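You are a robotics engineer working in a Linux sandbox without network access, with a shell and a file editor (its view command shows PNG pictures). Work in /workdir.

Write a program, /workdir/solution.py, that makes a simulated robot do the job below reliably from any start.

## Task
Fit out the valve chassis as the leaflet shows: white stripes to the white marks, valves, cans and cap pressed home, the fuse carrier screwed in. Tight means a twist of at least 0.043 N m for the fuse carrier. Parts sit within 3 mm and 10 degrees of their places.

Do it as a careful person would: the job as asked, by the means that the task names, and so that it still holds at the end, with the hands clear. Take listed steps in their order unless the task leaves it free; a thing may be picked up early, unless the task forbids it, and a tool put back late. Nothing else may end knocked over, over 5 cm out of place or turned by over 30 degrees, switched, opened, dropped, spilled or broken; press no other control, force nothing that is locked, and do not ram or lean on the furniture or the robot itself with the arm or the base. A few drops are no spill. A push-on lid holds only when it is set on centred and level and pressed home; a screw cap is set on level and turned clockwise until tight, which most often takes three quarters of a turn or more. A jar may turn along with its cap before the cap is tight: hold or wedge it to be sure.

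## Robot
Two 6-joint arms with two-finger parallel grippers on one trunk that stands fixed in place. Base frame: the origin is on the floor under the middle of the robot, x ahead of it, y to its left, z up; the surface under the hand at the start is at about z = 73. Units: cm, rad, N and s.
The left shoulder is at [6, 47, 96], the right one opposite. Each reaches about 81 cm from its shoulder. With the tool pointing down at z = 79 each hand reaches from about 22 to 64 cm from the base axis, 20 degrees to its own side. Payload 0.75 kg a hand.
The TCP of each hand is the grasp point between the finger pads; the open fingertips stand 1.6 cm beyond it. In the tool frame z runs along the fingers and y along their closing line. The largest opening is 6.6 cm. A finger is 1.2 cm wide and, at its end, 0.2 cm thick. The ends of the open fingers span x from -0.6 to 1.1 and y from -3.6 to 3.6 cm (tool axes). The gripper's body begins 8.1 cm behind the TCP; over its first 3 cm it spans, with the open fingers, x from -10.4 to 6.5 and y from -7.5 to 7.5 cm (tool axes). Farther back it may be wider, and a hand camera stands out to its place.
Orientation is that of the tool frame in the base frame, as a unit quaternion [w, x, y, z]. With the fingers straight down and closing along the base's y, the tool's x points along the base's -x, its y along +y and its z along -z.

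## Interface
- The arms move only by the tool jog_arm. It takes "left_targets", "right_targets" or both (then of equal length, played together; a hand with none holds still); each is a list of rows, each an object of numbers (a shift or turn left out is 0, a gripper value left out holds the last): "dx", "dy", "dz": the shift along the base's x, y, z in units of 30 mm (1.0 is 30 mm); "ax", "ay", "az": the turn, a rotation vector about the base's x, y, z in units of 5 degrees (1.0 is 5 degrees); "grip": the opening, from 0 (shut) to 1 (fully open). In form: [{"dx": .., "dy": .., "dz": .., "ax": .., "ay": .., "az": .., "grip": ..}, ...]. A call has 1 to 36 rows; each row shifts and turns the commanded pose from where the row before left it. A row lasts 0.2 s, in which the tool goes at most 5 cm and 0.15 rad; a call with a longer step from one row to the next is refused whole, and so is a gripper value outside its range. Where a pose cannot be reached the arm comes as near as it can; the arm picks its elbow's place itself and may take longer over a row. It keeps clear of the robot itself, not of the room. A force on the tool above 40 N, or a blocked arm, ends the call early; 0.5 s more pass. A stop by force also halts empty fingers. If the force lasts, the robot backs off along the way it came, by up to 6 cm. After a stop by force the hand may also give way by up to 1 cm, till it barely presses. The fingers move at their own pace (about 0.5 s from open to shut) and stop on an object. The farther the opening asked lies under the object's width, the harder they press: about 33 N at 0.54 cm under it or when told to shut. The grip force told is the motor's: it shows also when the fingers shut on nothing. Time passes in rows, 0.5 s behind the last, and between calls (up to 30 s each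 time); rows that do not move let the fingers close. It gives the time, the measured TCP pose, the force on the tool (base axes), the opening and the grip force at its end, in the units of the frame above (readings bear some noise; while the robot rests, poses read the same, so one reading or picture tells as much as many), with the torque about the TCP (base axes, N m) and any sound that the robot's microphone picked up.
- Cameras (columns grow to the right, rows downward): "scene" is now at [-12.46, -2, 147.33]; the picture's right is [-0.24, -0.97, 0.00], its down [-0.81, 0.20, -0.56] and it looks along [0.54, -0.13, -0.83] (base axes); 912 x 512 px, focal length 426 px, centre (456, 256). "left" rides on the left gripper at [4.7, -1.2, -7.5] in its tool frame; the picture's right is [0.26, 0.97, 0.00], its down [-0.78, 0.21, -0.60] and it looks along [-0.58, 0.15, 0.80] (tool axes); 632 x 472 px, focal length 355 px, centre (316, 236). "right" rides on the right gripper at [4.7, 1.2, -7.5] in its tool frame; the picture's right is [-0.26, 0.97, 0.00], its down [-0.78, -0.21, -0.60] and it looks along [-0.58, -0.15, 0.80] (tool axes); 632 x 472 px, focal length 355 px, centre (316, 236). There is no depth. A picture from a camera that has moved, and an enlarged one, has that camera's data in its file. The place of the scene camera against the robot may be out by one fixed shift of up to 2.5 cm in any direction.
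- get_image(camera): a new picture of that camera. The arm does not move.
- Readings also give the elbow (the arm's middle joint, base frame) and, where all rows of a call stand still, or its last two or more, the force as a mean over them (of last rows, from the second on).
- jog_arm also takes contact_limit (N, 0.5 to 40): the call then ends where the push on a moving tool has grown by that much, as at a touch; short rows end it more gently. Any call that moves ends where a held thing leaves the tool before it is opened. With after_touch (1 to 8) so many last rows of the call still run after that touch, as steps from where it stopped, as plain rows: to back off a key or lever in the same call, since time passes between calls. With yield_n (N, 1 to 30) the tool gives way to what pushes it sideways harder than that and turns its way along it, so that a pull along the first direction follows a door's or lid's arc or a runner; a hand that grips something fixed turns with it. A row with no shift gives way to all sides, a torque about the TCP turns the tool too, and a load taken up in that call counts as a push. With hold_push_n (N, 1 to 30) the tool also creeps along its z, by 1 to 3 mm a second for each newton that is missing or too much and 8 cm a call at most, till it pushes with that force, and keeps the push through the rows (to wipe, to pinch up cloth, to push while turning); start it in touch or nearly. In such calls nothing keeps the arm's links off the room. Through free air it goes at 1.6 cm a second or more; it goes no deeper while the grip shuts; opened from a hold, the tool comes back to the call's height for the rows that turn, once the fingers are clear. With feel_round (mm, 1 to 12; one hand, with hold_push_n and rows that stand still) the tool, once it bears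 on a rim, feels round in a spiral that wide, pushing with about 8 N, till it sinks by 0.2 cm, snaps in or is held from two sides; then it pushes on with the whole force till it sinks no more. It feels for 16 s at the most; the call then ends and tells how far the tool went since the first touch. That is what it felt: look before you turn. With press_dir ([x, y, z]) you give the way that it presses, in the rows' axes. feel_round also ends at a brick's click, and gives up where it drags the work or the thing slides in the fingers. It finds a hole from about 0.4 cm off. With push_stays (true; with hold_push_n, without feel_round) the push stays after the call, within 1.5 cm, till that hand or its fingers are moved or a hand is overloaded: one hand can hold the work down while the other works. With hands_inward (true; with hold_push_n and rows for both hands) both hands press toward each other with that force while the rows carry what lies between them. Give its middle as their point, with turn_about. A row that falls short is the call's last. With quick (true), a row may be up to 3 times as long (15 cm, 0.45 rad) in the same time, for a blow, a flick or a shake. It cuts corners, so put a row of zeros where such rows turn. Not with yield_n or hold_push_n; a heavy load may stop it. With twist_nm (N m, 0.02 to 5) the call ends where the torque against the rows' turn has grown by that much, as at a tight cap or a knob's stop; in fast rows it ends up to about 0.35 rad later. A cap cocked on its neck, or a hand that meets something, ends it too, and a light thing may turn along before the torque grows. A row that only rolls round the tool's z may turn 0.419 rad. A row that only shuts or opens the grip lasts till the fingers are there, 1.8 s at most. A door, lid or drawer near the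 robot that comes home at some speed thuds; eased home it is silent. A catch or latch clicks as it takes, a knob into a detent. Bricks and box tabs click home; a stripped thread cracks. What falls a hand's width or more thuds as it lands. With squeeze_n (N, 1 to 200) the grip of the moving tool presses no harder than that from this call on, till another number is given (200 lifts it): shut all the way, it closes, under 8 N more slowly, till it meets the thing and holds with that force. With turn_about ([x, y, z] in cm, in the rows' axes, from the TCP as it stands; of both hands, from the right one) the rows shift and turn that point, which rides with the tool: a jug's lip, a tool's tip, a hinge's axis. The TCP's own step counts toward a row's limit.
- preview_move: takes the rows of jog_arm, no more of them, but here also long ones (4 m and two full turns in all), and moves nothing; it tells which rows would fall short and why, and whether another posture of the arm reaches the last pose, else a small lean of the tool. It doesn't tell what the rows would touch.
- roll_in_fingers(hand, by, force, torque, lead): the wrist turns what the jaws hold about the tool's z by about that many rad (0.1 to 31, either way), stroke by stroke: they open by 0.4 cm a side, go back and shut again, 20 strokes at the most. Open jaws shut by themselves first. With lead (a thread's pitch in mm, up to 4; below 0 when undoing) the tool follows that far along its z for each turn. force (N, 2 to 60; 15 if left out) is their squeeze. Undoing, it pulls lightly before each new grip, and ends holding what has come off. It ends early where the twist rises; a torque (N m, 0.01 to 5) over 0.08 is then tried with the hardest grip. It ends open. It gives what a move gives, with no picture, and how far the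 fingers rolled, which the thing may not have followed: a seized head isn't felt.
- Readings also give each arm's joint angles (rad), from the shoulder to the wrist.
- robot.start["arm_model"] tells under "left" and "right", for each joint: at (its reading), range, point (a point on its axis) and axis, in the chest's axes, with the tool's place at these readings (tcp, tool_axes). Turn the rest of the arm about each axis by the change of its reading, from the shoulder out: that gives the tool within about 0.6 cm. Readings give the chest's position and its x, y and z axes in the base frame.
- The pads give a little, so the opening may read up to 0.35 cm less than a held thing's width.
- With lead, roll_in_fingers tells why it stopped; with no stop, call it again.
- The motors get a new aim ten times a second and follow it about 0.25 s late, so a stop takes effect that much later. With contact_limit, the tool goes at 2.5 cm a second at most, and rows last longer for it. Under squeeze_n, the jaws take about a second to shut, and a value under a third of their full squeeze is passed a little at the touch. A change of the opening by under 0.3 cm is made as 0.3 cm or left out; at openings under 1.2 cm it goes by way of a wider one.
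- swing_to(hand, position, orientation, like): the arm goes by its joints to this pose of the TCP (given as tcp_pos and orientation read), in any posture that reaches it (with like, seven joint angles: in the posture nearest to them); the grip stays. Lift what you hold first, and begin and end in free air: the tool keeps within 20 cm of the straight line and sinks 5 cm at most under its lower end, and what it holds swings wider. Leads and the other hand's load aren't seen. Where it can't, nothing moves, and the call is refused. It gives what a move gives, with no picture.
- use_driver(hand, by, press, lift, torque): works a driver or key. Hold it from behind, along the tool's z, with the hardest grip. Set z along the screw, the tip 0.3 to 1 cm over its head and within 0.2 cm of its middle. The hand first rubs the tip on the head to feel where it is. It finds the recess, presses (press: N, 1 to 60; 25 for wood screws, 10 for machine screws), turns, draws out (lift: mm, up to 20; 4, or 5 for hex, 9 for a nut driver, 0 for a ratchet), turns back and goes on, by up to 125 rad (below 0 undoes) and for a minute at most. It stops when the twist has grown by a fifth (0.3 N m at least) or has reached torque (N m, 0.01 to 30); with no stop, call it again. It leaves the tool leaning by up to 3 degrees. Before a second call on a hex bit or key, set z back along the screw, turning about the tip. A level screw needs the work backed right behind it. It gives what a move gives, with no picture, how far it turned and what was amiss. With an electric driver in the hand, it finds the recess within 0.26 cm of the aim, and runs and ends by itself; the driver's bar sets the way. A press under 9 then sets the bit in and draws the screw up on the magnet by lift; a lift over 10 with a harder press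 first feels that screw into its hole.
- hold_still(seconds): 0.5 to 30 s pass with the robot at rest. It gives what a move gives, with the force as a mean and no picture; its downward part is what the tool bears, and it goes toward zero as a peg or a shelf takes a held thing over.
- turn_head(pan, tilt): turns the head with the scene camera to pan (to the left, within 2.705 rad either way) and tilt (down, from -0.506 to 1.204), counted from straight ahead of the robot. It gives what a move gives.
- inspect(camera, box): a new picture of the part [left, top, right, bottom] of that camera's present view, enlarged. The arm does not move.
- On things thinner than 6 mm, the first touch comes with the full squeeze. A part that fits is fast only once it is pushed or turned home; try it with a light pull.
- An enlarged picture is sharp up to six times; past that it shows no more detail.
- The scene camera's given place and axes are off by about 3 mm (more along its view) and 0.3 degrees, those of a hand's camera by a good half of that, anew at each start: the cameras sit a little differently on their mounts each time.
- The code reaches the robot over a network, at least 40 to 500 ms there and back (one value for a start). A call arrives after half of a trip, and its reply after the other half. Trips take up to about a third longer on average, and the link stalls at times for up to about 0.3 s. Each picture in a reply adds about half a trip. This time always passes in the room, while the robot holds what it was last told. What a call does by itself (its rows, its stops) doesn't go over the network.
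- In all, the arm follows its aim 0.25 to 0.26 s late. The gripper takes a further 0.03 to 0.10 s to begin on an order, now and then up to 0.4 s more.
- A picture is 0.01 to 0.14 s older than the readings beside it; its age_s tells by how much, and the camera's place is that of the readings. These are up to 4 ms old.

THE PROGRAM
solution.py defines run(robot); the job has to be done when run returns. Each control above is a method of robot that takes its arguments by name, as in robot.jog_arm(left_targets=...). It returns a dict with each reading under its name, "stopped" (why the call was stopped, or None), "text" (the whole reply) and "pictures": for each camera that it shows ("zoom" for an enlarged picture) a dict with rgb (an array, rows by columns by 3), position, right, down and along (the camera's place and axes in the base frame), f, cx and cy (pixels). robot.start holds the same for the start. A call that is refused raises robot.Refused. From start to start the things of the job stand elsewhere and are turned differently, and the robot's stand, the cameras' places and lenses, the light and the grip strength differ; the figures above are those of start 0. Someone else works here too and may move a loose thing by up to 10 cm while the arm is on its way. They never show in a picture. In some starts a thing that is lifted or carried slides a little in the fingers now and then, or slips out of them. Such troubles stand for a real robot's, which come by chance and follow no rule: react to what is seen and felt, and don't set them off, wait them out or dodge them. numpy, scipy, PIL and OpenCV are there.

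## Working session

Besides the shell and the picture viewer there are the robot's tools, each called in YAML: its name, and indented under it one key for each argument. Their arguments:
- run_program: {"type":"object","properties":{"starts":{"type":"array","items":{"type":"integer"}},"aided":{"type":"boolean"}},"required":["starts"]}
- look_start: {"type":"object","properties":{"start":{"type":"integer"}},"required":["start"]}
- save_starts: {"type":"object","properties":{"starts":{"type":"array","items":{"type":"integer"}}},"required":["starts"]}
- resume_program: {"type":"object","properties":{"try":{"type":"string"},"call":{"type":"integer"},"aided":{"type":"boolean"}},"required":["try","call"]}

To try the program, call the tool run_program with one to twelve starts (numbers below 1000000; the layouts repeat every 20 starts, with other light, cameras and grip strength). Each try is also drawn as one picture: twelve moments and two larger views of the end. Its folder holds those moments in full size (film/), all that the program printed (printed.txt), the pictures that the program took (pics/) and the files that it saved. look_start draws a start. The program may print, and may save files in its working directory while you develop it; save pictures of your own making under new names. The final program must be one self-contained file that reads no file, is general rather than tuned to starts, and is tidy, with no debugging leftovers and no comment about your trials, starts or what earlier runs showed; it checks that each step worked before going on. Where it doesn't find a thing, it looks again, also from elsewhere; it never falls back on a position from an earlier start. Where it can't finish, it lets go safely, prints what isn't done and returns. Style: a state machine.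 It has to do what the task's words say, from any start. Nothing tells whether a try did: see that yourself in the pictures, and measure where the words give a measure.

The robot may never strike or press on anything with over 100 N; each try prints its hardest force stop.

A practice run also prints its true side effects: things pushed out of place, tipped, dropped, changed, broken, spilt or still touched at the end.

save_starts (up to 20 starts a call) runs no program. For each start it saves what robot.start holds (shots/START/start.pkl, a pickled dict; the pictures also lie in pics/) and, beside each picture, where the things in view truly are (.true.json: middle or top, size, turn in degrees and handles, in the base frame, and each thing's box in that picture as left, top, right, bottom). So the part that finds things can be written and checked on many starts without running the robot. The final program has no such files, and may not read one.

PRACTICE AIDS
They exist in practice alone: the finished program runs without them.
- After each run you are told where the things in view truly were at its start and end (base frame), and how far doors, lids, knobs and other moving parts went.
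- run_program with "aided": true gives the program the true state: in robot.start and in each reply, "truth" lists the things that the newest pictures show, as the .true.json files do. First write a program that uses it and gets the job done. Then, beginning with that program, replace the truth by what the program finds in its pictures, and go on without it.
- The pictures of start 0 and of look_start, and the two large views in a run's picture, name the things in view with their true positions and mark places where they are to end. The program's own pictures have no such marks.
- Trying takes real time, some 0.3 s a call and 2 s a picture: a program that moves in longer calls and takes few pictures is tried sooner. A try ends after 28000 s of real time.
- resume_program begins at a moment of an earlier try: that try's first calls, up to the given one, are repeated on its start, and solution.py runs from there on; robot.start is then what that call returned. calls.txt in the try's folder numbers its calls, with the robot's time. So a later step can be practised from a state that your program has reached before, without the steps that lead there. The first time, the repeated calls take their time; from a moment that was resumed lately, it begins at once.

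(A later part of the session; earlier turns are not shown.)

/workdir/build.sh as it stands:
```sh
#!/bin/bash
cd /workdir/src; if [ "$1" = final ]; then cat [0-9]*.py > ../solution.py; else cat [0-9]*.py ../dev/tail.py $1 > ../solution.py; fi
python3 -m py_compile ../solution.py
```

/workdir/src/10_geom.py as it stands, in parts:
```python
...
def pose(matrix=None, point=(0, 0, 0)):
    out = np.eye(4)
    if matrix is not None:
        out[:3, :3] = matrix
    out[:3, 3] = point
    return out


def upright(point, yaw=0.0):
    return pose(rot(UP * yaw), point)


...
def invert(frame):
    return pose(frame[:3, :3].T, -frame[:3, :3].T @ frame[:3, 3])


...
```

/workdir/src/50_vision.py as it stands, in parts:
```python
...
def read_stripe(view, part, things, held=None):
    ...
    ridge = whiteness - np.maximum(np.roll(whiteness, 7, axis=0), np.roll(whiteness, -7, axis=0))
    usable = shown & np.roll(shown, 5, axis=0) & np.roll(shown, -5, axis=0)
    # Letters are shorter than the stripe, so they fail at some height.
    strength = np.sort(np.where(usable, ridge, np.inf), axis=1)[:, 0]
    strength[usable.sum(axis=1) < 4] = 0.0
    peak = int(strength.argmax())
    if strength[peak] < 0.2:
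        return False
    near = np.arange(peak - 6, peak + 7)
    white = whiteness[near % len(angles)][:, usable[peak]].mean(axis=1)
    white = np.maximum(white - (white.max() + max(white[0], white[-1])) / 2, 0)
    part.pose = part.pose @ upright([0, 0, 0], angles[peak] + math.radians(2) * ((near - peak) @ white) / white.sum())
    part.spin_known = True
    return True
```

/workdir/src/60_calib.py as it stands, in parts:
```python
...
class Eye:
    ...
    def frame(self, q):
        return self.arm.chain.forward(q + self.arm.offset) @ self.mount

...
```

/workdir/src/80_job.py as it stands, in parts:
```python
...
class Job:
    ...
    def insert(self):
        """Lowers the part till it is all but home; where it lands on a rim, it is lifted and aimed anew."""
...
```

```bash
cd /workdir; cat src/60_calib.py src/70_world.py
```

```text
# ---------------------------------------------------------------- hand cameras and calibration

class Eye:
    """The camera on one hand."""

    def __init__(self, arm):
        self.arm = arm
        self.told_mount = invert(arm.chain.home) @ camera_frame(arm.robot.start["pictures"][arm.side])
        self.error = np.zeros(6)  # of the told mount
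        self.sightings = []  # joint readings, chassis as seen from the camera, weight of that

    @property
    def mount(self):
        return self.told_mount @ small_pose(self.error)

    def frame(self, q):
        return self.arm.chain.forward(q + self.arm.offset) @ self.mount

    def view(self, picture):
        """The picture as a View; the camera's told pose also gives the freshest joint readings."""
        arm = self.arm
        q = arm.chain.inverse(camera_frame(picture) @ invert(self.told_mount), arm.q)
        arm.q = arm.q if q is None else q
        return View(picture, self.frame(arm.q), [apply(arm.tool, finger) for finger in finger_hulls(arm.opening)])

    def look(self):
        return self.view(self.arm.robot.get_image(camera=self.arm.side)["pictures"][self.arm.side])


class Head:
    """The scene camera."""

    def __init__(self, robot):
        self.robot = robot
        self.correction = np.eye(4)  # takes its told pose to the true one
        self.pan = self.whole = None

    def turn(self, pan):
        if pan != self.pan:
            self.robot.turn_head(pan=pan, tilt=0.87)
            self.pan, self.whole = pan, self.robot.get_image(camera="scene")["pictures"]["scene"]

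    def view(self, picture):
        return View(picture, self.correction @ camera_frame(picture))

    def zoom(self, middle, half):
        """An enlarged view of a box in the room."""
        whole = self.view(self.whole)
        pixels = whole.project(middle + block("", (-1, 1), (-1, 1), (-1, 1))[1] * half)
        box = np.clip([pixels.min(axis=0), pixels.max(axis=0)], 0, whole.size).astype(int)
        if np.any(box[1] - box[0] < 8):
            raise Trouble("a place is out of the scene camera's view")
        return self.view(self.robot.inspect(camera="scene", box=box.ravel().tolist())["pictures"]["zoom"])


def calibrate(eyes, chassis):
    """Finds the joints' reading errors, the cameras' mounts and the chassis that explain all sightings.

    Returns the remaining misfit, which is about 1 when all is well.
    """
    start = np.r_[chassis.pose[:3, 3], yaw_of(chassis.pose)]

    def adopt(x):
        chassis.pose = upright(x[:3], x[3])
        for eye, values in zip(eyes, x[4:].reshape(-1, 12)):
            eye.arm.offset, eye.error = values[:6], values[6:]

    def misfit(x):
        adopt(x)
        out = [(x[:4] - [*start[:2], TABLE + PLATE, start[3]]) / [2.0, 2.0, 0.1, 0.05]]
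        for eye in eyes:
            out += [eye.arm.offset / 0.04, eye.error / [0.15, 0.15, 0.2, 0.003, 0.003, 0.003]]
            for q, seen, weight in eye.sightings:
                gap = invert(eye.frame(q) @ seen) @ chassis.pose
                out.append(weight @ np.r_[gap[:3, 3], rot_log(gap[:3, :3])])
        return np.concatenate(out)

    guess = np.concatenate([start] + [np.r_[eye.arm.offset, eye.error] for eye in eyes])
    gaps = misfit(least_squares(misfit, guess, x_scale="jac", loss="soft_l1", f_scale=2.0).x)
    return math.sqrt(np.mean(gaps ** 2))


def sight_chassis(eye, view, chassis, things, doubt):
    """Measures the chassis in a hand camera's view, in which it may be off by doubt rad. True if it was found."""
    believed = chassis.pose
    search(view, [chassis], things, view.frame, np.array([0, 0, 8, 1, 1, 0.6]) * doubt, 6.0)
    search(view, [chassis], things, view.frame, [0, 0, 1.0, 0.03, 0.03, 0.04], 3.0)
    share, spread = fit([view], [chassis], things, chassis.pose, [1, 1, 1, 0.1, 0.1, 0.1], (8, 8, 6, 4, 3, 2, 2))
    seen, chassis.pose = invert(view.frame) @ chassis.pose, believed
    if share < 0.5:
        return False
    spread = spread + np.diag(np.square([0.025, 0.025, 0.025, 0.0012, 0.0012, 0.0012]))
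    eye.sightings.append((eye.arm.q, seen, np.linalg.cholesky(np.linalg.inv(spread)).T))
    return True


def viewpoint(arm, target, heading, tilt, distance, lowest):
    """A tool pose from which target shows in the part of the hand camera's picture that the fingers leave free."""
    while True:
        tool = tool_pose(target, heading, tilt)
        tool = shifted(tool, -tool[:3, :3] @ (np.array([-0.33, 0, 0.944]) * distance + [4.7, 0, -7.5]))
        tool[2, 3] = max(tool[2, 3], lowest)
        if spare_reach(arm, tool) > 1.2 or tilt > 0.8:
            return tool
        tilt, distance = tilt + 0.05, distance - 0.3


# ---------------------------------------------------------------- where everything is

WORK_MIDDLE = np.array([50.0, 0.0, TABLE + 6])
WORK_HALF = np.array([22.0, 44.0, 6.0])
LEAFLET_LEAN = 0.49


class World:
    """All things, kept up to date from the cameras."""

    def __init__(self, robot):
        self.head = Head(robot)
        self.chassis = Thing("chassis", chassis_solids(), carrier=True)
        self.leaflet = Thing("leaflet", [block("white", (0, 0.3), (-21, 21), (0, 30))], carrier=True)
        self.stands = {side: Thing(side + " stand", stand_solids(STANDS[side]), carrier=True) for side in STANDS}
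        self.parts = [Thing(name, KINDS[name].solids, upright(at), support=stand, stand=stand, slot=at)
                      for side, stand in self.stands.items() for name, *at in STANDS[side]]
        self.parts.append(Thing("white cap", KINDS["white cap"].solids))
        self.things = []  # those that have been found
        self.anchored = False  # the scene camera has been made to agree with the calibrated arms

    def group(self, carrier):
        return [carrier] + [part for part in self.parts if part.support is carrier]

    def waiting_place(self, part):
        return apply(part.stand.pose, part.slot) if part.stand else part.slot

    def find(self, view, group, starts, spans, grain):
        """Searches for a group about each of the starts, and fits it at the best. Returns the share of edges met."""
        things = self.things + [thing for thing in group if thing not in self.things]
        results = []
        for start in starts:
            carry(group, start @ invert(group[0].pose))
            pivot = upright(start[:3, 3], yaw_of(start))
            results.append((search(view, group, things, pivot, spans, grain), group[0].pose))
        carry(group, max(results, key=lambda result: result[0])[1] @ invert(group[0].pose))
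        turning = spans[5] > 0
        search(view, group, things, upright(group[0].place), [1.5, 1.5, 0, 0, 0, 0.15 * turning], 3.0)
        sigmas = [1, 1, 0.01, 0.001, 0.001, 0.1 if turning else 0.001]
        return fit([view], group, things, upright(group[0].place), sigmas)[0]

    def note_found(self, things):
        self.things += [thing for thing in things if thing not in self.things]

    def forget(self, part):
        self.things = [thing for thing in self.things if thing is not part]

    def find_chassis(self, view, measured):
        """Finds the chassis. Until the scene camera is anchored, the camera is set right by it."""
        chassis, group = self.chassis, self.group(self.chassis)
        believed = chassis.pose
        starts = [upright([*WORK_MIDDLE[:2], TABLE + PLATE], yaw) for yaw in (-0.5, 0, 0.5)]
        share = self.find(view, group, starts, [14, 14, 0, 0, 0, 0.25], 5.0)
        things = self.things if chassis in self.things else group
        if not self.anchored:
            share = fit([view], group, things, chassis.pose, [2, 2, 2, 0.005, 0.005, 0.05], (6, 6, 4, 3, 2, 2))[0]
        if share < 0.45:
            carry(group, believed @ invert(chassis.pose))
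            raise Trouble("the chassis was not found")
        if not self.anchored:
            level = believed if measured else upright([*chassis.place[:2], TABLE + PLATE], yaw_of(chassis.pose))
            change = level @ invert(chassis.pose)
            carry(group, change)
            self.head.correction, view.frame = change @ self.head.correction, change @ view.frame
            self.anchored = measured
        self.note_found(group)

    def find_leaflet(self):
        """The leaflet matters only as an obstacle behind the chassis."""
        behind = self.chassis.pose @ pose(rot([0, LEAFLET_LEAN, 0]), [20, 0, -PLATE])
        if self.find(self.head.view(self.head.whole), [self.leaflet], [behind], [14, 14, 0, 0, 0, 0.25], 3.0) < 0.5:
            self.leaflet.pose = shifted(behind, -self.chassis.pose[:3, 0] * 8)
        self.note_found([self.leaflet])

    def find_stand(self, view, side):
        stand, sign = self.stands[side], 1 if side == "left" else -1
        starts = [upright([WORK_MIDDLE[0], sign * 27, TABLE], yaw) for yaw in (-0.8, 0, 0.8)]
        believed = stand.pose
        if self.find(view, self.group(stand), starts, [20, 15, 0, 0, 0, 0.4], 6.0) < 0.55:
            carry(self.group(stand), believed @ invert(stand.pose))
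            raise Trouble("the %s was not found" % stand.name)
        self.note_found(self.group(stand))

    def standing_at(self, point):
        """The pose of a part that stands at a point, on a stand's board or on the table."""
        on_board = any(all(abs(apply(invert(stand.pose), point)[:2]) < BOARD[:2]) for stand in self.stands.values())
        return upright([*point[:2], TABLE + BOARD[2] * on_board])

    def likely_places(self, view, part):
        """Where the view may show a loose part, the likeliest first: a small one by colour, a tall one by shape."""
        if part.small:
            size = 1.3 * part.height * view.focal / norm(view.ground(view.centre, TABLE) - view.frame[:3, 3])
            return [view.ground(pixel, TABLE + 0.6 * part.height)
                    for pixel in patches(view, part.solids[-1][0], self.things, size)]
        last, rated = self.waiting_place(part), []
        for x, y in itertools.product(np.linspace(-12, 12, 7), repeat=2):
            part.pose = self.standing_at(last + [x, y, 0])
            score = search(view, [part], self.things + [part], part.pose, [2, 2, 0, 0, 0, 0], 3.0)
            if all(norm((thing.place - part.place)[:2]) > 3 for thing in self.things if not thing.carrier):
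                rated.append((score, tuple(part.place)))
        return [np.array(place) for score, place in sorted(rated, reverse=True)[:5] if score > 0.45]

    def find_loose(self, view, part):
        """Searches for a part that can stand by itself. True if the view shows it."""
        self.forget(part)
        for place in self.likely_places(view, part):
            share = self.find(view, [part], [self.standing_at(place)], [1.5, 1.5, 0, 0, 0, 0], 3.0)
            if share > (0.35 if part.small else 0.55):
                part.support, part.stand, part.slot = None, None, part.place
                self.note_found([part])
                return True
        return False

    def shows_at(self, part, frame):
        """The share of a part's edges that the scene camera finds about a pose. The part is left at that pose."""
        part.pose = frame
        view = self.head.zoom(apply(frame, UP * part.height / 2), 8.0)
        things = [thing for thing in self.things if thing is not part] + [part]
        search(view, [part], things, frame, [0.3, 0.3, 1.0, 0, 0, 0], 5.0)
        share = fit([view], [part], things, frame, [0.2, 0.2, 0.3, 0.02, 0.02, 0.001], (6, 4, 3, 3))[0]
        part.pose = frame
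        return share

    def locate(self, part, seat):
        """Looks for a part that may be astray: on its seat, in its slot, and round about."""
        yaw = yaw_of(part.pose)
        places = [(self.chassis, seat)]
        if part.stand:
            places.append((part.stand, upright(self.waiting_place(part), yaw)))
        shares = [self.shows_at(part, frame) for _, frame in places]
        if max(shares) > 0.55:
            part.support, part.pose = places[int(np.argmax(shares))]
        elif not part.kind.cup:
            self.find_loose(self.head.zoom(WORK_MIDDLE, WORK_HALF), part)
            return
        else:
            part.support, part.pose = places[-1]  # the hand's camera has yet to confirm this
        part.spin_known = False
        self.note_found([part])

    def survey(self, pan, measured, in_use):
        """Finds all but the part in use with the scene camera. With measured, the hands have placed the chassis."""
        self.head.turn(pan)
        view = self.head.zoom(WORK_MIDDLE, WORK_HALF)
        self.find_chassis(view, measured)
        self.find_leaflet()
        for side in self.stands:
            self.find_stand(view, side)
        for part in self.parts:
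            if part.support is None and part is not in_use:
                self.find_loose(view, part)

    def look_closely(self, view, part):
        """Measures a waiting part, and its stand, in a hand camera's view."""
        group = self.group(part.support) if part.support else [part]
        pivot, turning = upright(part.place), part.support is not None
        search(view, group, self.things, pivot, [1.2, 1.2, 0, 0, 0, 0.05 * turning], 4.0)
        share = fit([view], group, self.things, pivot, [0.5, 0.5, 0.1, 0.003, 0.003, 0.03 if turning else 0.001])[0]
        own = fit([view], [part], self.things, upright(part.place), [0.1, 0.1, 0.02, 0.004, 0.004, 0.001], (4, 3, 2))[0]
        if share < 0.4 or own < 0.35:
            raise Trouble("the %s is not where it was" % part.name)
        for other in group[turning:]:
            if other.kind.keyed and (other is part or not other.spin_known):
                read_stripe(view, other, self.things)

    def look_at_chassis(self, view, seat, held=None):
        """Measures the chassis about a seat in a hand camera's view."""
        chassis, group, pivot = self.chassis, self.group(self.chassis), upright(seat[:3, 3])
        believed = chassis.pose
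        for spans in (None, [1.5, 1.5, 0.5, 0, 0, 0.08]):
            if spans:
                search(view, group, self.things, pivot, spans, 5.0, held)
            if fit([view], group, self.things, pivot, [0.3, 0.3, 0.15, 1e-4, 1e-4, 0.015], held=held)[0] > 0.6:
                return
            carry(group, believed @ invert(chassis.pose))
        raise Trouble("the chassis is not where it was")

    def look_at_held(self, view, part, tool):
        """Measures how a part sits in the fingers: about as it was taken, or else after a slide."""
        believed, reaches = part.pose, (8, 6, 4, 3, 2, 2)
        pivot = part.pose @ upright(apply(invert(part.pose), tool[:3, 3]), heading_of(tool) - yaw_of(part.pose))
        share = fit([view], [part], self.things, pivot, [0.15, 0.15, 0.15, 0.012, 0.02, 0.001], reaches, part)[0]
        steady, part.pose = part.pose, believed
        if part.small:  # too little of it shows to tell how it leans
            spans, sigmas, margin = [0, 0.3, 0.6, 0, 0, 0], [0.1, 0.15, 0.3, 0.005, 0.005, 0.001], 0.25
        else:
            spans, sigmas, margin = [0.8, 0.3, 1.5, 0, 0.25, 0], [0.3, 0.15, 0.3, 0.012, 0.06, 0.001], 0.12
        search(view, [part], self.things, pivot, spans, 5.0, part)
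        slid = fit([view], [part], self.things, pivot, sigmas, reaches, part)[0]
        if slid < share + margin:
            part.pose = steady
        if max(share, slid) < 0.3:
            part.pose = believed
            raise Trouble("the %s does not show in the fingers" % part.name)
        if part.kind.keyed:
            read_stripe(view, part, self.things, part)
```

```bash
cd /workdir; cat src/80_job.py; cat dev/tail.py dev/faults.py dev/scan.py
```

```text
# ---------------------------------------------------------------- the job

# Calibration views of the chassis for the right arm: aim beside its middle, heading and tilt in degrees, distance.
VIEWS = [(0, -3, 25, 10, 29), (0, 0, 70, 15, 24), (-2, -5, 85, 10, 21), (0, 6, 50, 32, 24), (2, 2, 35, 35, 20),
         (0, -4, -15, 15, 24), (2, -5, 35, -5, 20)]
SEARCH_AIMS = [(42, 28), (60, 30), (58, 12), (38, 10)]  # places on the table at which the left hand's camera seeks
PANS = (0.0, 0.0, 0.25, -0.25, 0.0)  # of the head, try by try; after so many setbacks a step is given up
NUDGES = [(0, 0), (0.15, 0), (-0.15, 0), (0, 0.15), (0, -0.15), (0.3, 0), (-0.3, 0)]  # of the aim, try by try
TOUCH = 3.5  # newtons that show a touch
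FIRMEST = 36.0  # newtons of the hardest press
STROKE = 2.4  # of the wrist, when it screws
SNUG = 0.075  # N m of twist that end a stroke
TIGHT = 0.10  # N m at the wrist: the fuse carrier's 0.043, the wrist's own friction, and a margin


class Job:
    """A state machine: each state is a method that returns the next one."""

    def __init__(self, robot):
        self.failures = Trouble, robot.Refused
        self.world = World(robot)
        self.arms = {side: Arm(robot, side) for side in ("right", "left")}
        self.eyes = {side: Eye(arm) for side, arm in self.arms.items()}
        self.parked = set()
        self.calibrated = False
        self.steps = list(STEPS)  # those not yet done
        self.fitted = {}  # the uppermost part at each place of the chassis
        self.unsure = []  # parts on the chassis that may not be fast
        self.setbacks = 0  # in the present step
        self.misses = 0  # of the present seat
        self.arm = self.part = self.grasp = None
        self.in_hand = None  # the held part's pose in the tool frame
        self.aim = None  # the tool's pose when the held part is home

    def run(self):
        state = self.survey
        while state:
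            try:
                state = state()
            except self.failures as trouble:
                print("Setback: %s." % trouble)
                self.setbacks += 1
                state = self.recover if self.setbacks < len(PANS) else self.give_up

    # ------------------------------------------------------------ helpers

    @property
    def seat(self):
        return self.world.chassis.pose @ upright([*self.steps[0][1], self.part.kind.seat])

    @property
    def held(self):
        return None if self.in_hand is None else self.part

    @property
    def screwing(self):
        return self.part.name == "fuse carrier"

    def jaws_fit(self):
        return abs(self.arm.opening - self.part.kind.width) < 0.35

    def travel(self, goal, opening=None, margin=1.5):
        things = [thing for thing in self.world.things if thing is not self.held]
        load = apply(self.in_hand, skin(self.part)) if self.held else None
        self.parked.discard(self.arm.side)
        self.arm.follow(route(self.arm, goal, things, load, margin), opening)

    def park(self, arm):
        if arm.side in self.parked:
            return
        goal = tool_pose([34, 42 * arm.sign, 98], 0, 0.17)
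        if arm is self.arm:
            self.travel(goal, margin=2.5)
        arm.swing(goal)
        self.parked.add(arm.side)

    def park_both(self):
        for arm in self.arms.values():
            self.park(arm)

    def work_with(self, side):
        for other in self.arms.values():
            if other.side != side:
                self.park(other)
        self.arm = self.arms[side]

    def look(self):
        view = self.eyes[self.arm.side].look()
        if self.held:
            self.part.pose = self.arm.tool @ self.in_hand
        return view

    def lower(self, goal, floor):
        """Goes down towards goal till the tool touches or is only floor above it. Returns its height above goal."""
        arm = self.arm
        for _ in range(50):
            height = arm.tool[2, 3] - goal[2, 3]
            if height < floor or arm.force[2] > TOUCH or arm.snapped:
                break
            in_between = 2.4 < height < self.part.kind.entry - 1
            arm.move(raised(goal, height - (0.7 if in_between else 0.25)), pace=0.5, rest=False)
        return height

    def bear_down(self, limit, give):
        """Pushes harder and harder, till it snaps, the force is at limit, or the tool has sunk by give."""
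        arm, start = self.arm, self.arm.tool[2, 3]
        for _ in range(16):
            if arm.snapped or arm.force[2] > limit - 1.5 or start - arm.tool[2, 3] > give:
                break
            if not arm.push(min(arm.force[2] + 4.5, limit)):
                break

    def ease(self):
        """Takes the load off the tool."""
        for _ in range(3):
            if norm(self.arm.force) > 5:
                self.arm.push(max(1.5, self.arm.force[2] - 18))

    def let_go(self, support, frame):
        """Opens the jaws; step by step on a part that is not fast, which a sudden release may flick away."""
        for gap in [RELEASE_GAP] if self.arm.snapped else [-0.05, 0.3, 0.65, RELEASE_GAP]:
            self.arm.grip(self.part.kind.width + gap)
        self.part.support, self.part.pose, self.in_hand = support, frame, None

    def tighten(self):
        """Twists on in small steps. True once the wrist steadily bears the full twist."""
        twists = []
        for _ in range(14):
            self.arm.roll(0.04, still=2, squeeze_n=14)
            twists.append(-self.arm.torques[5])
            if len(twists) >= 3 and min(twists[-2:]) > 1.4 * TIGHT:
                return True
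            if len(twists) >= 7 and np.median(twists[-5:]) > TIGHT:
                return True
        return False

    def clear_hand(self):
        """Raises the working hand out of the work, keeping hold of a part that is still in it."""
        arm = self.arm
        if arm is None or arm.side in self.parked:
            return
        arm.send([arm.command] * 3)
        if self.held and not self.jaws_fit():
            self.in_hand = None
        if self.part and not self.held and arm.opening < self.part.kind.width + 0.5:
            arm.grip(self.part.kind.width + RELEASE_GAP, squeeze_n=200)
        arm.move(within_reach(arm, raised(arm.tool, np.clip(TABLE + 22 - arm.tool[2, 3], 1, 14))), pace=1.2)

    def put_back(self):
        """Sets a held part down where it waited."""
        if not self.held:
            return
        arm, pick = self.arm, self.grasp.pick
        down = shifted(pick, self.world.waiting_place(self.part) - (pick @ self.in_hand)[:3, 3])
        self.travel(within_reach(arm, raised(down, 2.6)))
        arm.settle(within_reach(arm, raised(down, 1.8)))
        arm.snapped = False
        self.lower(down, 0.0)
        self.let_go(self.part.stand, arm.tool @ self.in_hand)

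    def next_step(self):
        self.fitted[self.steps.pop(0)[1]] = self.part
        self.part, self.setbacks = None, 0

    # ------------------------------------------------------------ states: finding things

    def survey(self):
        """Finds everything with the scene camera, with the hands out of its way."""
        world, part = self.world, self.part
        self.park_both()
        if self.held:
            part.pose = self.arm.tool @ self.in_hand
        world.survey(PANS[self.setbacks], self.calibrated, part)
        if part and not self.held and part.support is not world.chassis:
            world.locate(part, self.seat)
        return self.choose if self.calibrated else self.calibrate

    def calibrate(self):
        """Looks at the chassis from several sides to learn how each arm's readings err."""
        world = self.world
        for eye in self.eyes.values():
            eye.sightings.clear()
        for side, eye in self.eyes.items():
            self.work_with(side)
            mirror = -eye.arm.sign
            for x, y, heading, tilt, distance in VIEWS:
                target = apply(world.chassis.pose, [x, y * mirror, 0])
                heading, tilt = math.radians(heading * mirror), math.radians(tilt)
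                self.travel(viewpoint(eye.arm, target, heading, tilt, distance, TABLE + 16), OPENING, margin=2.5)
                doubt = (0.25, 0.12, 0.06)[min(len(eye.sightings), 2)]
                if sight_chassis(eye, eye.look(), world.chassis, world.things, doubt):
                    if calibrate(list(self.eyes.values()), world.chassis) > 3:
                        raise Trouble("the views of the chassis do not agree")
            if len(eye.sightings) < 5:
                raise Trouble("the %s hand's camera did not make out the chassis" % side)
        self.calibrated, self.setbacks = True, 0
        return self.survey

    def choose(self):
        """Takes up the next step, with the nearest part of its sort."""
        if not self.steps:
            return self.review
        name, world = self.steps[0][0], self.world
        if self.part is None:
            waiting = [part for part in world.parts if part.name == name and part.support is not world.chassis]
            self.part = min(waiting, key=lambda part: part.place[0])
        self.work_with(self.part.kind.side)
        self.misses = 0
        if self.part not in world.things:
            return self.seek
        if self.part.support is world.chassis:
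            return self.revisit
        return self.bring if self.held else self.approach

    def seek(self):
        """Looks down on the table with the hand's camera for a loose part that the scene camera does not show."""
        arm = self.arm
        for x, y in SEARCH_AIMS:
            target = np.array([x, y * arm.sign, TABLE])
            self.travel(viewpoint(arm, target, bearing(arm, target), 0.1, 36, TABLE + 18), OPENING, margin=2.5)
            if self.world.find_loose(self.look(), self.part):
                return self.approach
        raise Trouble("the %s was not found" % self.part.name)

    # ------------------------------------------------------------ states: fetching a part

    def approach(self):
        """Looks at the part from close by, till its stripe is known and the hand is lined up to take it."""
        part, arm, world = self.part, self.arm, self.world
        front = yaw_of(part.pose)
        for swing in (0.0, 0.9, -0.9, 1.5, -1.5, 0.0):
            settled = part.spin_known or not part.kind.keyed
            self.grasp = plan_grasp(arm, part, self.seat, world.things, None if settled else front + swing)
            self.travel(within_reach(arm, backed_off(self.grasp.pick, STANDOFF)), part.kind.width + PICK_GAP)
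            before = part.pose
            world.look_closely(self.look(), part)
            change = difference(part.pose, before)
            if settled and norm(change[:3]) < 0.8 and abs(change[5]) < 0.2:
                correction = upright(part.place, change[5] * part.kind.keyed) @ pose(point=-before[:3, 3])
                self.grasp.pick = within_reach(arm, correction @ self.grasp.pick, 0.1)
                return self.take
        raise Trouble("the hand could not be lined up with the %s" % part.name)

    def take(self):
        part, arm, pick = self.part, self.arm, self.grasp.pick
        arm.move(within_reach(arm, backed_off(pick, 4.0)), pace=1.2)
        arm.move(backed_off(pick, 1.2), pace=0.8)
        arm.settle(pick, 0.1)
        arm.grip(0.0, squeeze_n=200)
        arm.send([arm.command])
        if not self.jaws_fit():
            raise Trouble("the jaws missed the %s" % part.name)
        self.in_hand, part.support = invert(arm.tool) @ part.pose, None
        arm.move(within_reach(arm, raised(arm.tool, 2.3)), pace=0.5)
        return self.bring

    def bring(self):
        seat = self.seat
        if not self.part.kind.keyed:
            seat = upright(seat[:3, 3], yaw_of(self.grasp.place @ self.in_hand))
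        self.aim = seat @ invert(self.in_hand)
        self.travel(within_reach(self.arm, raised(self.aim, self.part.kind.entry + 1.6)))
        return self.align

    # ------------------------------------------------------------ states: fitting it

    def align(self):
        """Measures the held part above its seat and works out where the tool has to go."""
        part, arm = self.part, self.arm
        for _ in range(4):
            if not self.jaws_fit():
                raise Trouble("the %s has left the fingers" % part.name)
            view = self.look()
            self.world.look_at_held(view, part, arm.tool)
            self.in_hand = invert(arm.tool) @ part.pose
            self.world.look_at_chassis(view, self.seat, part)
            seat = self.seat if part.kind.keyed else upright(self.seat[:3, 3], yaw_of(self.aim @ self.in_hand))
            before, self.aim = self.aim, seat @ invert(self.in_hand)
            change = difference(self.aim, before)
            if norm(change[:3]) < 0.6 and norm(change[3:]) < 0.1:
                return self.insert
            arm.move(within_reach(arm, raised(self.aim, part.kind.entry + 1.6)), pace=1.0)
        raise Trouble("the %s does not sit still in the fingers" % part.name)

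    def insert(self):
        """Lowers the part till it is all but home; where it lands on a rim, it is lifted and aimed anew."""
        arm, kind = self.arm, self.part.kind
        aim = within_reach(arm, shifted(self.aim, rot(UP * heading_of(self.aim)) @ [*NUDGES[self.misses], 0]), 0.1)
        arm.snapped = False
        arm.move(raised(aim, kind.entry + 0.9), pace=0.6)
        arm.settle(raised(aim, kind.entry + 0.35))
        for _ in range(4):
            if self.lower(aim, -0.4 if self.screwing else -0.6) < 0.55 or self.screwing:
                break
            self.bear_down(10.0, 0.15)
        if arm.tool[2, 3] - aim[2, 3] < 0.55:
            return self.set_on_thread if self.screwing else self.push_home
        self.misses += 1
        if self.misses == len(NUDGES):
            raise Trouble("the %s does not go in" % self.part.name)
        arm.move(raised(aim, kind.entry + 1.6), pace=0.6)
        return self.align

    def push_home(self):
        self.bear_down(self.part.kind.hold, 0.4)
        self.ease()
        self.let_go(self.world.chassis, self.seat)
        return self.withdraw if self.arm.snapped else self.press_top

    def press_top(self):
        """Presses on the part's top with the fingertips, where the grip could not pass on enough force."""
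        arm, part, kind = self.arm, self.part, self.part.kind
        tips = tool_pose(part.place + UP * (part.height - kind.press_below), heading_of(self.aim), tilt_of(self.aim))
        tips = shifted(tips, -tips[:3, :3] @ [0.8, 0, 1.55])
        arm.move(raised(arm.tool, tips[2, 3] + 1.6 - arm.tool[2, 3]), pace=1.0)
        for _ in range(2):
            arm.move(raised(tips, 1.4), opening=kind.press_opening)
            arm.settle(raised(tips, 0.6), 0.1)
            self.lower(tips, -0.6)
            self.bear_down(FIRMEST, 0.6)
            self.ease()
            if arm.snapped:
                return self.withdraw
        raise Trouble("the %s did not snap home" % part.name)

    def set_on_thread(self):
        self.arm.move(self.arm.tool)
        self.let_go(self.world.chassis, self.seat)
        return self.screw

    def screw(self):
        """Turns the fuse carrier stroke by stroke with the wrist alone; the light grip slips before the thread does."""
        arm, kind = self.arm, self.part.kind
        middle = tool_pose(self.seat[:3, 3] + UP * kind.grips[0], heading_of(self.aim), 0)
        start = within_reach(arm, middle) @ upright([0, 0, 0], -STROKE / 2)
        arm.move(start)
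        for _ in range(12):
            error = difference(start, arm.tool)
            if norm(error[:2]) > 0.15 or abs(error[2]) > 0.3:
                arm.settle(start, 0.1)
            wrist = arm.command[5]
            arm.grip(0.0, squeeze_n=10)
            if not self.jaws_fit():
                self.part.support = None
                raise Trouble("the jaws missed the fuse carrier")
            tight = not arm.roll(STROKE, twist_nm=SNUG) and self.tighten()
            arm.grip(kind.width + RELEASE_GAP, squeeze_n=200)
            if tight:
                return self.withdraw
            arm.roll(wrist - arm.command[5])
        raise Trouble("the fuse carrier did not come tight")

    def withdraw(self):
        arm, part = self.arm, self.part
        self.next_step()
        rise = max(1.5, part.place[2] + part.height + 2.6 - arm.tool[2, 3])
        arm.move(within_reach(arm, raised(arm.tool, rise)), pace=1.2)
        if part.name == "fuse carrier":
            arm.swing(within_reach(arm, tool_pose(arm.tool[:3, 3] + UP * 3, heading_of(self.aim), 0.3)))
        return self.choose

    # ------------------------------------------------------------ states: setbacks and the end

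    def recover(self):
        self.clear_hand()
        return self.survey

    def revisit(self):
        """Comes back to a part that stands on its seat but is not yet fast."""
        arm, part = self.arm, self.part
        self.aim = plan_grasp(arm, part, self.seat, self.world.things).place
        above = raised(self.aim, max(3.0, part.height - part.kind.grips[0] + 3))
        self.travel(within_reach(arm, above), part.kind.width + RELEASE_GAP)
        self.world.look_at_chassis(self.look(), self.seat)
        arm.snapped = False
        return self.screw if self.screwing else self.press_top

    def give_up(self):
        """Leaves the present step. The job goes on only if its part at least stands on its seat."""
        if self.part is None or self.part.support is not self.world.chassis:
            return self.finish
        self.unsure.append(self.part)
        self.next_step()
        return self.recover

    def review(self):
        """Checks with the scene camera that the fitted parts are still on their seats."""
        self.park_both()
        self.world.survey(PANS[self.setbacks], True, None)
        for part in self.fitted.values():
            if self.world.shows_at(part, part.pose) < 0.3 and part not in self.unsure:
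                self.unsure.append(part)
        return self.finish

    def finish(self):
        """Sets down what is still held, gets the hands clear and tells how the job stands."""
        for action in (self.clear_hand, self.put_back, self.clear_hand, self.park_both):
            try:
                action()
            except self.failures as trouble:
                print("While ending: %s." % trouble)
        if self.steps:
            print("Not fitted: %s." % ", ".join(name for name, _ in self.steps))
        if self.unsure:
            print("Not seen to be fast: %s." % ", ".join(part.name for part in self.unsure))
        if not self.steps and not self.unsure:
            print("The chassis is fitted out.")
        return None


def run(robot):
    Job(robot).run()


# ======== dev tail
import pickle, time, traceback
LOG=open('log.txt','a'); REC=[]
def say(*a): print(*a,file=LOG,flush=True)
print_=print
def print(*a,**k): print_(*a,**k) if not k else None; LOG.write(' '.join(map(str,a))+'\n'); LOG.flush()
say=lambda *a:(LOG.write(' '.join(map(str,a))+'\n'),LOG.flush())
def F(x,k='%.2f'): return '['+' '.join(k%v for v in np.ravel(x))+']'
def lean_of(frame): return math.acos(min(1.0, frame[2, 2]))
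NAMES={'white cap':'white top cap','can':'screening can','capacitor':'plug-in capacitor'}
TRUTH=[]; LAST={}
def watch(s,r,k):
    if 'truth' in r and k in('get_image','inspect'):
        TRUTH.append((s.n,s.t,r['truth']))
        for t in r['truth']:
            if t['name'] in('valve stand','small valve stand','valve chassis','white top cap','leaflet','scrap tray'):
                o=LAST.get(t['name']); LAST[t['name']]=t
                if o and norm(np.subtract(o['centre'],t['centre']))>.55 and t['centre'][2]<(80 if t['name']!='leaflet' else 99): say('    MOVED',t['name'],o['centre'],o['yaw'],'->',t['centre'],t['yaw'])
class Spy:
    def __init__(s,r): s._r=r; s.start=r.start; s.Refused=r.Refused; s.n=0; s.truth=None; s.t=0
    def __getattr__(s,k):
        def f(**kw):
            r=getattr(s._r,k)(**kw); s.n+=1; s.truth=r.get('truth',s.truth); s.t=r.get('time_s',s.t)
            watch(s,r,k)
            h=[l for l in r['text'].splitlines() if l.startswith('heard')]
            if r.get('stopped') or h: say('    !',s.n,k,r.get('stopped') or '',*h)
            return r
        return f
def truth_of(part):
    if not SPY.truth: return ''
    ch=[t for t in SPY.truth if t['name']=='valve chassis']; cc=np.array(ch[0]['centre'])-[0,0,.28] if ch else np.array([52.3,-3,76.42])
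    c=apply(part.pose,UP*part.height/2); T=[t for t in SPY.truth if t['name']==NAMES.get(part.name,part.name)]
    if not T: return ''
    t=min(T,key=lambda t:norm(t['centre']-c)); g=JOB.world.chassis.place-cc
    return 'est-true %s yaw %.0f tilt %.1f/%s'%(F(c-g-t['centre']),math.degrees(wrap(yaw_of(part.pose)-math.radians(t['yaw']+90)))*part.kind.keyed,math.degrees(lean_of(part.pose)),t['tilt'])
def hook(cls,name,after=None,before=None):
    f=getattr(cls,name) if cls else globals()[name]
    def g(*a,**k):
        c=before(*a,**k) if before else None
        try: r=f(*a,**k)
        except Trouble: 
            if after and name.startswith('look'): after('TROUBLE',c,*a,**k)
            raise
        if after: after(r,c,*a,**k)
        return r
    g.__name__=name
    setattr(cls,name,g) if cls else globals().__setitem__(name,g)
def st(name):
    def b(j):
        a=j.arm; say('%s %s #%d t=%.0f'%(name,j.part.name if j.part else '',SPY.n,SPY.t),*((F(a.tool[:3,3]),'F',F(a.force,'%.0f'),'op',a.opening) if a else ()))
    hook(Job,name,before=b)
for n in 'survey calibrate approach take align insert push_home press_top screw withdraw recover review stand_up revisit give_up seek finish put_back'.split():
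    if hasattr(Job,n): st(n)
SH=[]
hook(None,'fit',lambda r,c,*a,**k:SH.append(round(r[0],2)))
def snap(w): return [(t.name,t.pose,t.support and t.support.name,t.spin_known) for t in w.things]
def rec(tag):
    def b(w,view,part,*a): SH.clear(); return part.pose,snap(w)
    def a(r,c,w,view,part,*x):
        d=difference(part.pose,c[0]); say('  ',tag,r or '',SH,'moved',F(d[:3]),F(np.degrees(d[3:]),'%.1f'),truth_of(part))
        REC.append(dict(pic=dict(f=view.focal,cx=view.centre[0]+.5,cy=view.centre[1]+.5,rgb=cv2.imencode('.png',view.rgb.astype(np.uint8))[1]),tag=tag,n=SPY.n,frame=view.frame,fingers=view.fingers,before=c[1],after=snap(w),part=w.things.index(part),args=x,truth=SPY.truth))
    return a,b
hook(World,'look_closely',*rec('close')); hook(World,'look_at_held',*rec('held'))
def ch_a(r,c,w,view,seat,*a):
    d=difference(w.chassis.pose@invert(c)@seat,seat); say('   chassis',r or '',SH,F(d[:3]),'%.1f'%math.degrees(d[5]),truth_of(JOB.part))
hook(World,'look_at_chassis',ch_a,lambda w,*a:(SH.clear(),w.chassis.pose)[1])
hook(None,'calibrate',lambda r,c,*a:CAL.append(r)); CAL=[]
hook(Arm,'roll',lambda r,c,a,x,**k:say('   roll %.2f'%x,F(a.tool[:3,3]),F(a.force,'%.0f'),'%.2f'%a.torques[5]))
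hook(World,'shows_at',lambda r,c,w,p,f:say('   shows',p.name,F(f[:3,3]),'%.2f'%r))
hook(World,'find',lambda r,c,w,v,g,*a:say('   find',g[0].name,'%.2f'%r,F(g[0].place),'%.0f'%math.degrees(yaw_of(g[0].pose))))
def deg(t): return 'h%.0f t%.0f'%(math.degrees(heading_of(t)),math.degrees(math.acos(-t[2,2])))
hook(None,'plan_grasp',lambda r,c,arm,part,*a:say('   plan %.2f grip %.1f'%(r.cost,r.pick[2,3]-part.place[2]),deg(r.pick),deg(r.place)))
hook(Arm,'settle',lambda r,c,a,g,*x:say('   settle',SPY.n-c,F(difference(a.tool,g)[:3]),F(a.force,'%.0f')),lambda *a:SPY.n)
hook(Job,'lower',lambda r,c,j,g,*x:say('   lower',SPY.n-c,F(difference(j.arm.tool,g)[:3]),F(j.arm.force,'%.0f')),lambda *a:SPY.n)
hook(Job,'bear_down',lambda r,c,j,*x:say('   bear',SPY.n-c[0],F(j.arm.tool[:3,3]-c[1]),F(j.arm.force,'%.0f'),j.arm.snapped),lambda j,*a:(SPY.n,j.arm.tool[:3,3]))
hook(Job,'let_go',lambda r,c,j,*a:say('   let_go',F(j.arm.tool[:3,3]-c[1]),'F was',F(c[0],'%.0f'),truth_of(j.part)),lambda j,*a:(j.arm.force,j.arm.tool[:3,3]))
def run(robot):
    global SPY,JOB
    SPY=Spy(robot); JOB=Job(SPY)
    try: JOB.run()
    finally:
        for s,e in JOB.eyes.items(): say(s,len(e.sightings),F(np.degrees(e.arm.offset)),F(e.error[:3]),F(e.arm.lag*1e3,'%.0f'))
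        say('cal',F(CAL,'%.1f')); pickle.dump(TRUTH,open('truth.pkl','wb'))
        say('END',len(JOB.steps),'left; chassis',F(JOB.world.chassis.place),'calls',SPY.n,'t',SPY.t,'cpu %.0f'%time.process_time())
        pickle.dump(REC,open('rec.pkl','wb'))
# ======== injected faults
SEEN={}
def once(k):
    SEEN[k]=SEEN.get(k,0)+1; return SEEN[k]
def slip(j,why):
    j.arm.grip(j.part.kind.width+.7); say('FAULT',why); raise Trouble('injected '+why)
def f_roll(a,x,**k):
    if x==STROKE and once('stroke')==3: say('FAULT stroke'); raise Trouble('injected stroke')
hook(Arm,'roll',before=f_roll)
def f_bring(j):
    if j.part.name in('capacitor','red valve','can') and once('bring'+j.part.name)==1: slip(j,'drop at lift')
hook(Job,'bring',before=f_bring)
def f_align(j):
    if j.part.name=='green valve' and once('green')==1: say('FAULT align'); raise Trouble('injected align')
hook(Job,'align',before=f_align)
def f_lower(j,g,fl):
    if j.part.name=='black valve' and once('black')==1:
        j.arm.move(raised(g,.9),pace=.3); slip(j,'drop in socket')
hook(Job,'lower',before=f_lower)
def f_press(j):
    if j.part.name=='can' and once('press')==2: say('FAULT press'); raise Trouble('injected press')
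hook(Job,'press_top',before=f_press)
def f_insert(j):
    if j.part.name=='brown valve': say('FAULT insert'); j.setbacks=max(j.setbacks,3); raise Trouble('injected insert')
hook(Job,'insert',before=f_insert)
patches_=patches
def patches(view,*a): return patches_(view,*a) if view.fingers else []
finish_=Job.finish
def finish(j):
    r=finish_(j); j.world.survey(0.0,True,None)
    for p in j.fitted.values(): j.world.shows_at(p,p.pose)
Job.finish=finish
import glob,re,sys,numpy as np
def nums(s): return [np.array(x.replace(',',' ').split(),float) for x in re.findall(r'\[([-\d. ,]*)\]',s)]
for f in sorted(sum([glob.glob(f'/workdir/runs/{r}_*/log.txt') for r in sys.argv[1:]],[])):
    tag=f.split('/')[3]; name=''; last=None
    for l in open(f):
        l=l.rstrip(); w=l.split()
        if not l.startswith(' '): name=l.split('#')[0].strip()
        n=nums(l); why=None
        if w[0]=='held' and (abs(n[1]).max()>.4 or abs(n[2][:2]).max()>2.5 or abs(n[2][2])>6 or n[0].max()<.5): why=1
        if w[0]=='close' and (abs(n[1]).max()>.7 or n[0].min()<.5): why=1
        if w[0]=='chassis' and (abs(n[1]).max()>.35 or n[0].max()<.7): why=1
        if w[0]=='plan' and float(w[1])>5: why=1
        if w[0]=='bear' and (n[1][2]>31 or w[-1]=='False' and name.startswith('press_top')): why=1
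        if w[0]=='find' and float(l.split('[')[0].split()[-1])<.55: why=1
        if w[0]=='!' and 'snap' not in l and 'torque grew' not in l: why=1
        if w[0]=='align' and last=='lower' or w[0]=='align' and last=='bear' or w[0] in('Setback:','Not'): why=1
        if why: print(tag,name[:22],'|',l.strip()[:130])
        last=w[0]
```

```bash
cd /workdir; cat dev/s1.py; cat dev/rec.py; cat dev/sub.py; ls runs | tail -30
```

```text
exec(open('/workdir/dev/rec.py').read())
run='024_start90'; R=records(run); r=R[-1]; T=things_of(r['after']); part=T[r['part']]
def pic(f):
    j=json.load(open(f[:-3]+'json')); j['rgb']=cv2.imread(f)[...,::-1]; return j
class Rb: start=pickle.load(open('/workdir/shots/10/start.pkl','rb'))
arm=Arm(Rb,'left'); eye=Eye(arm); arm.offset=np.radians([0.62,0.24,-0.04,-2.96,1.06,2.16]); eye.error[:3]=[-.03,.21,-.01]; arm.opening=3.02
v=eye.view(pic(f'/workdir/runs/{run}/pics/259_left.png')); print(arm.tool[:3,3])
w=World(None); w.things=T; ch=T[0]; part.pose=ch.pose@upright([4.2,9.8,3.06]); part.support=None
src=open('/workdir/src/50_vision.py').read(); src=src[src.index('def read_stripe'):].replace("    near = np","    print(peak,strength[peak-10:peak+11],usable[peak]); print(whiteness[peak-14:peak+20].T); print(strength.round(1)[strength!=0])\n    near = np"); exec(src)
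w.look_at_held(v,part,arm.tool); print(math.degrees(yaw_of(part.pose)))
cv2.imwrite('/tmp/o.png',overlay(v,[part],T,part,2,True))
# dev: rebuilds views and worlds from rec.pkl
exec(open('/workdir/dev/lib.py').read())
NAMES={'white cap':'white top cap','can':'screening can','capacitor':'plug-in capacitor'}
def solids_of(name):
    if name=='chassis': return chassis_solids()
    if name=='leaflet': return [block("white", (0, 0.3), (-21, 21), (0, 30))]
    if name.endswith('stand'): return stand_solids(STANDS[name.split()[0]])
    return KINDS[name].solids
def things_of(snap):
    T=[Thing(n,solids_of(n),p.copy(),carrier=n not in KINDS,spin_known=k) for n,p,s,k in snap]
    for t,(n,p,s,k) in zip(T,snap): t.support=next((u for u in T if u.name==s),None)
    return T
def records(run):
    R=pickle.load(open(f'/workdir/runs/{run}/rec.pkl','rb'))
    P=[]
    for f in sorted(glob.glob(f'/workdir/runs/{run}/pics/*.json')):
        if f.endswith('true.json') or not ('left' in f.split('/')[-1] or 'right' in f.split('/')[-1]): continue
        P.append(f)
    P=sorted(P,key=lambda f:int(f.split('/')[-1].split('_')[0]))
    P=P[-len(R):] if 'pic' not in R[0] else None
    for k,r in enumerate(R):
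        if P:
            j=json.load(open(P[k])); j['rgb']=cv2.imread(P[k][:-4]+'png')[...,::-1]; r['file']=P[k]
        else:
            j=dict(r['pic']); j['rgb']=cv2.imdecode(j['rgb'],1)
        r['view']=View(j,r['frame'],r['fingers'])
    return R
def true_of(r,part,g):
    c=apply(part.pose,UP*part.height/2); T=[t for t in r['truth'] if t['name']==NAMES.get(part.name,part.name)]
    return min(T,key=lambda t:norm(t['centre']-(c-g))) if T else None
def sub(path,*pairs):
    path='/workdir/'+path; s=open(path).read()
    for a,b in pairs:
        assert s.count(a)==1,(s.count(a),a)
        s=s.replace(a,b)
    open(path,'w').write(s)
def between(path,a,b,new):
    path='/workdir/'+path; s=open(path).read(); assert s.count(a)==1,(s.count(a),a)
    i=s.index(a); j=s.index(b,i+1) if b else len(s); open(path,'w').write(s[:i]+new+s[j:])
019_start25
019_start27
019_start28
019_start30
019_start32
019_start33
019_start34
019_start37
019_start42
019_start46
019_start49
020_start28
021_start28
022_start49
023_start60
023_start61
023_start63
023_start64
023_start67
023_start68
023_start71
023_start72
023_start74
023_start75
023_start76
023_start79
024_start82
024_start85
024_start86
024_start90
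```

```bash
cd /workdir; cat dev/lib.py; cp src/50_vision.py /tmp/50_old.py; python3 - <<'E'
import sys; sys.path.insert(0,'/workdir/dev'); from sub import *
sub('src/10_geom.py',("""    return pose(frame[:3, :3].T, -frame[:3, :3].T @ frame[:3, 3])
""","""    return np.linalg.inv(frame)
"""))
sub('src/50_vision.py',("""    near = np.arange(peak - 6, peak + 7)
    white = whiteness[near % len(angles)][:, usable[peak]].mean(axis=1)
    white = np.maximum(white - (white.max() + max(white[0], white[-1])) / 2, 0)
    part.pose = part.pose @ upright([0, 0, 0], angles[peak] + math.radians(2) * ((near - peak) @ white) / white.sum())
""","""    near = np.arange(-7, 8)
    white = whiteness[(peak + near) % len(angles)][:, usable[peak]].mean(axis=1)
    white = np.maximum(white - (white.max() + max(white[0], white[-1])) / 2, 0)
    part.pose = part.pose @ upright([0, 0, 0], angles[peak] + math.radians(2) * (near @ white) / white.sum())
"""))
sub('src/70_world.py',("if max(shares) > 0.55:","if max(shares) > 0.45:"))
E
python3 dev/s1.py 2>&1 | tail -40
```

```text
# dev: loads the src parts into one namespace
import glob, os, pickle, sys, json, time
for f in sorted(glob.glob('/workdir/src/[0-9]*.py')): exec(compile(open(f).read(),f,'exec'))
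sys.path.insert(0,'/workdir/dev')
from mont import mont
np.set_printoptions(precision=2,suppress=True,linewidth=170)
D=math.radians
def lean_of(frame): return math.acos(min(1.0, frame[2, 2]))
def F(x,k='%.2f'): return '['+' '.join(k%v for v in np.ravel(x))+']'
def load(run):
    st,out=pickle.load(open(f'/workdir/runs/{run}/log.pkl','rb'))
    for e in out: e['pic']['rgb']=cv2.imdecode(e['pic']['rgb'],1)
    return st,out
def overlay(view,group,things,held=None,up=1,crop=False):
    im=cv2.resize(view.rgb[...,::-1].astype(np.uint8),None,fx=up,fy=up,interpolation=cv2.INTER_CUBIC)
    e=view.outline(group,things,held); uv=view.project(apply(group[0].pose,e.points))
    if len(uv):
        gap,ok=nearest_edges(view,uv,e,2)
        for u,g,o in zip(uv,gap,ok): cv2.circle(im,tuple((((u+.5)*up-.5)*8).astype(int).tolist()),7,(0,255,0) if o and abs(g)<1 else (255,0,255),-1,cv2.LINE_AA,3)
    for f in view.fingers:
        h=view.hull(f)
        if h is not None: cv2.polylines(im,[(view.pixels(h)*up).astype(np.int32)],True,(255,255,0),1)
    if crop and len(uv):
        a=np.maximum(0,(uv.min(0)-10)*up).astype(int); b=((uv.max(0)+10)*up).astype(int); im=im[a[1]:b[1],a[0]:b[0]]
    return im
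[56.21  7.18 86.22]
87 [-1.12 -1.06 -1.06 -1.07 -1.04 -1.03 -0.93 -0.93 -1.02 -1.1   0.81  0.78  0.76  0.73  0.71  0.74  0.58 -1.05 -0.85 -0.82 -0.83] [ True  True  True  True  True  True  True]
[[3.95 3.96 3.95 3.97 3.98 3.98 3.95 3.95 3.91 3.94 3.96 3.95 3.95 3.85 4.76 4.73 4.73 4.73 4.74 4.75 4.75 3.87 3.91 3.94 3.95 3.98 4.01 4.01 4.03 4.1  4.1  4.09 4.07
  4.1 ]
 [3.91 3.9  3.93 3.95 3.91 3.92 3.94 3.9  3.89 3.93 3.91 3.93 3.9  4.04 4.81 4.74 4.74 4.72 4.74 4.74 4.77 3.76 3.89 3.92 3.96 3.98 4.01 4.04 4.04 4.06 4.1  4.11 4.13
  4.15]
 [4.38 4.5  4.65 4.47 4.25 3.93 3.91 3.87 3.89 3.94 3.93 3.92 3.84 3.96 4.76 4.74 4.73 4.73 4.74 4.75 4.74 3.87 3.93 3.95 3.97 3.98 3.99 3.98 4.02 4.04 4.09 4.08 4.11
  4.1 ]
 [4.93 4.89 4.9  4.49 3.83 3.87 3.9  3.86 3.86 3.87 3.89 3.89 3.88 3.78 4.73 4.74 4.74 4.74 4.73 4.74 4.59 3.79 3.93 3.98 4.01 4.02 3.97 4.01 4.01 4.05 4.07 4.08 4.08
  4.1 ]
 [4.02 3.97 3.87 3.81 3.85 3.81 3.83 3.84 3.85 3.87 3.85 3.84 3.83 3.99 4.8  4.73 4.73 4.77 4.75 4.78 4.71 3.81 3.95 3.97 4.01 4.02 3.98 4.01 4.04 4.05 4.08 4.08 4.08
  4.09]
 [3.86 3.81 3.82 3.85 3.87 3.88 3.89 3.85 3.83 3.85 3.85 3.87 3.83 3.77 4.83 4.78 4.76 4.77 4.79 4.8  4.78 3.86 3.96 4.   3.98 4.01 3.99 4.01 4.04 4.03 4.03 4.03 4.04
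  4.04]
 [3.83 3.83 3.83 3.83 3.81 3.85 3.87 3.84 3.84 3.9  3.87 3.85 3.81 3.7  4.77 4.79 4.77 4.8  4.78 4.83 4.8  3.85 3.96 3.95 3.97 3.97 3.97 4.03 4.04 4.04 4.02 4.05 4.04
  4.03]]
[-1.  -0.8 -0.5 -0.3 -0.3 -0.3 -0.9 -0.7 -0.4 -0.1 -0.1 -0.1 -0.5 -0.2 -0.3 -0.8 -1.  -0.9 -0.8 -0.3 -0.5 -1.1 -1.1 -1.1 -1.1 -1.  -1.  -0.9 -0.9 -1.  -1.1  0.8  0.8
  0.8  0.7  0.7  0.7  0.6 -1.  -0.8 -0.8 -0.8 -0.8 -0.9 -0.8 -0.1 -0.1 -0.  -0.1 -0.  -0.2 -0.3 -0.3 -0.3 -0.6 -0.6 -0.9]
0.13119120916409321
```

```bash
cd /workdir; ./build.sh ../dev/faults.py
```

```text
(no output)
```

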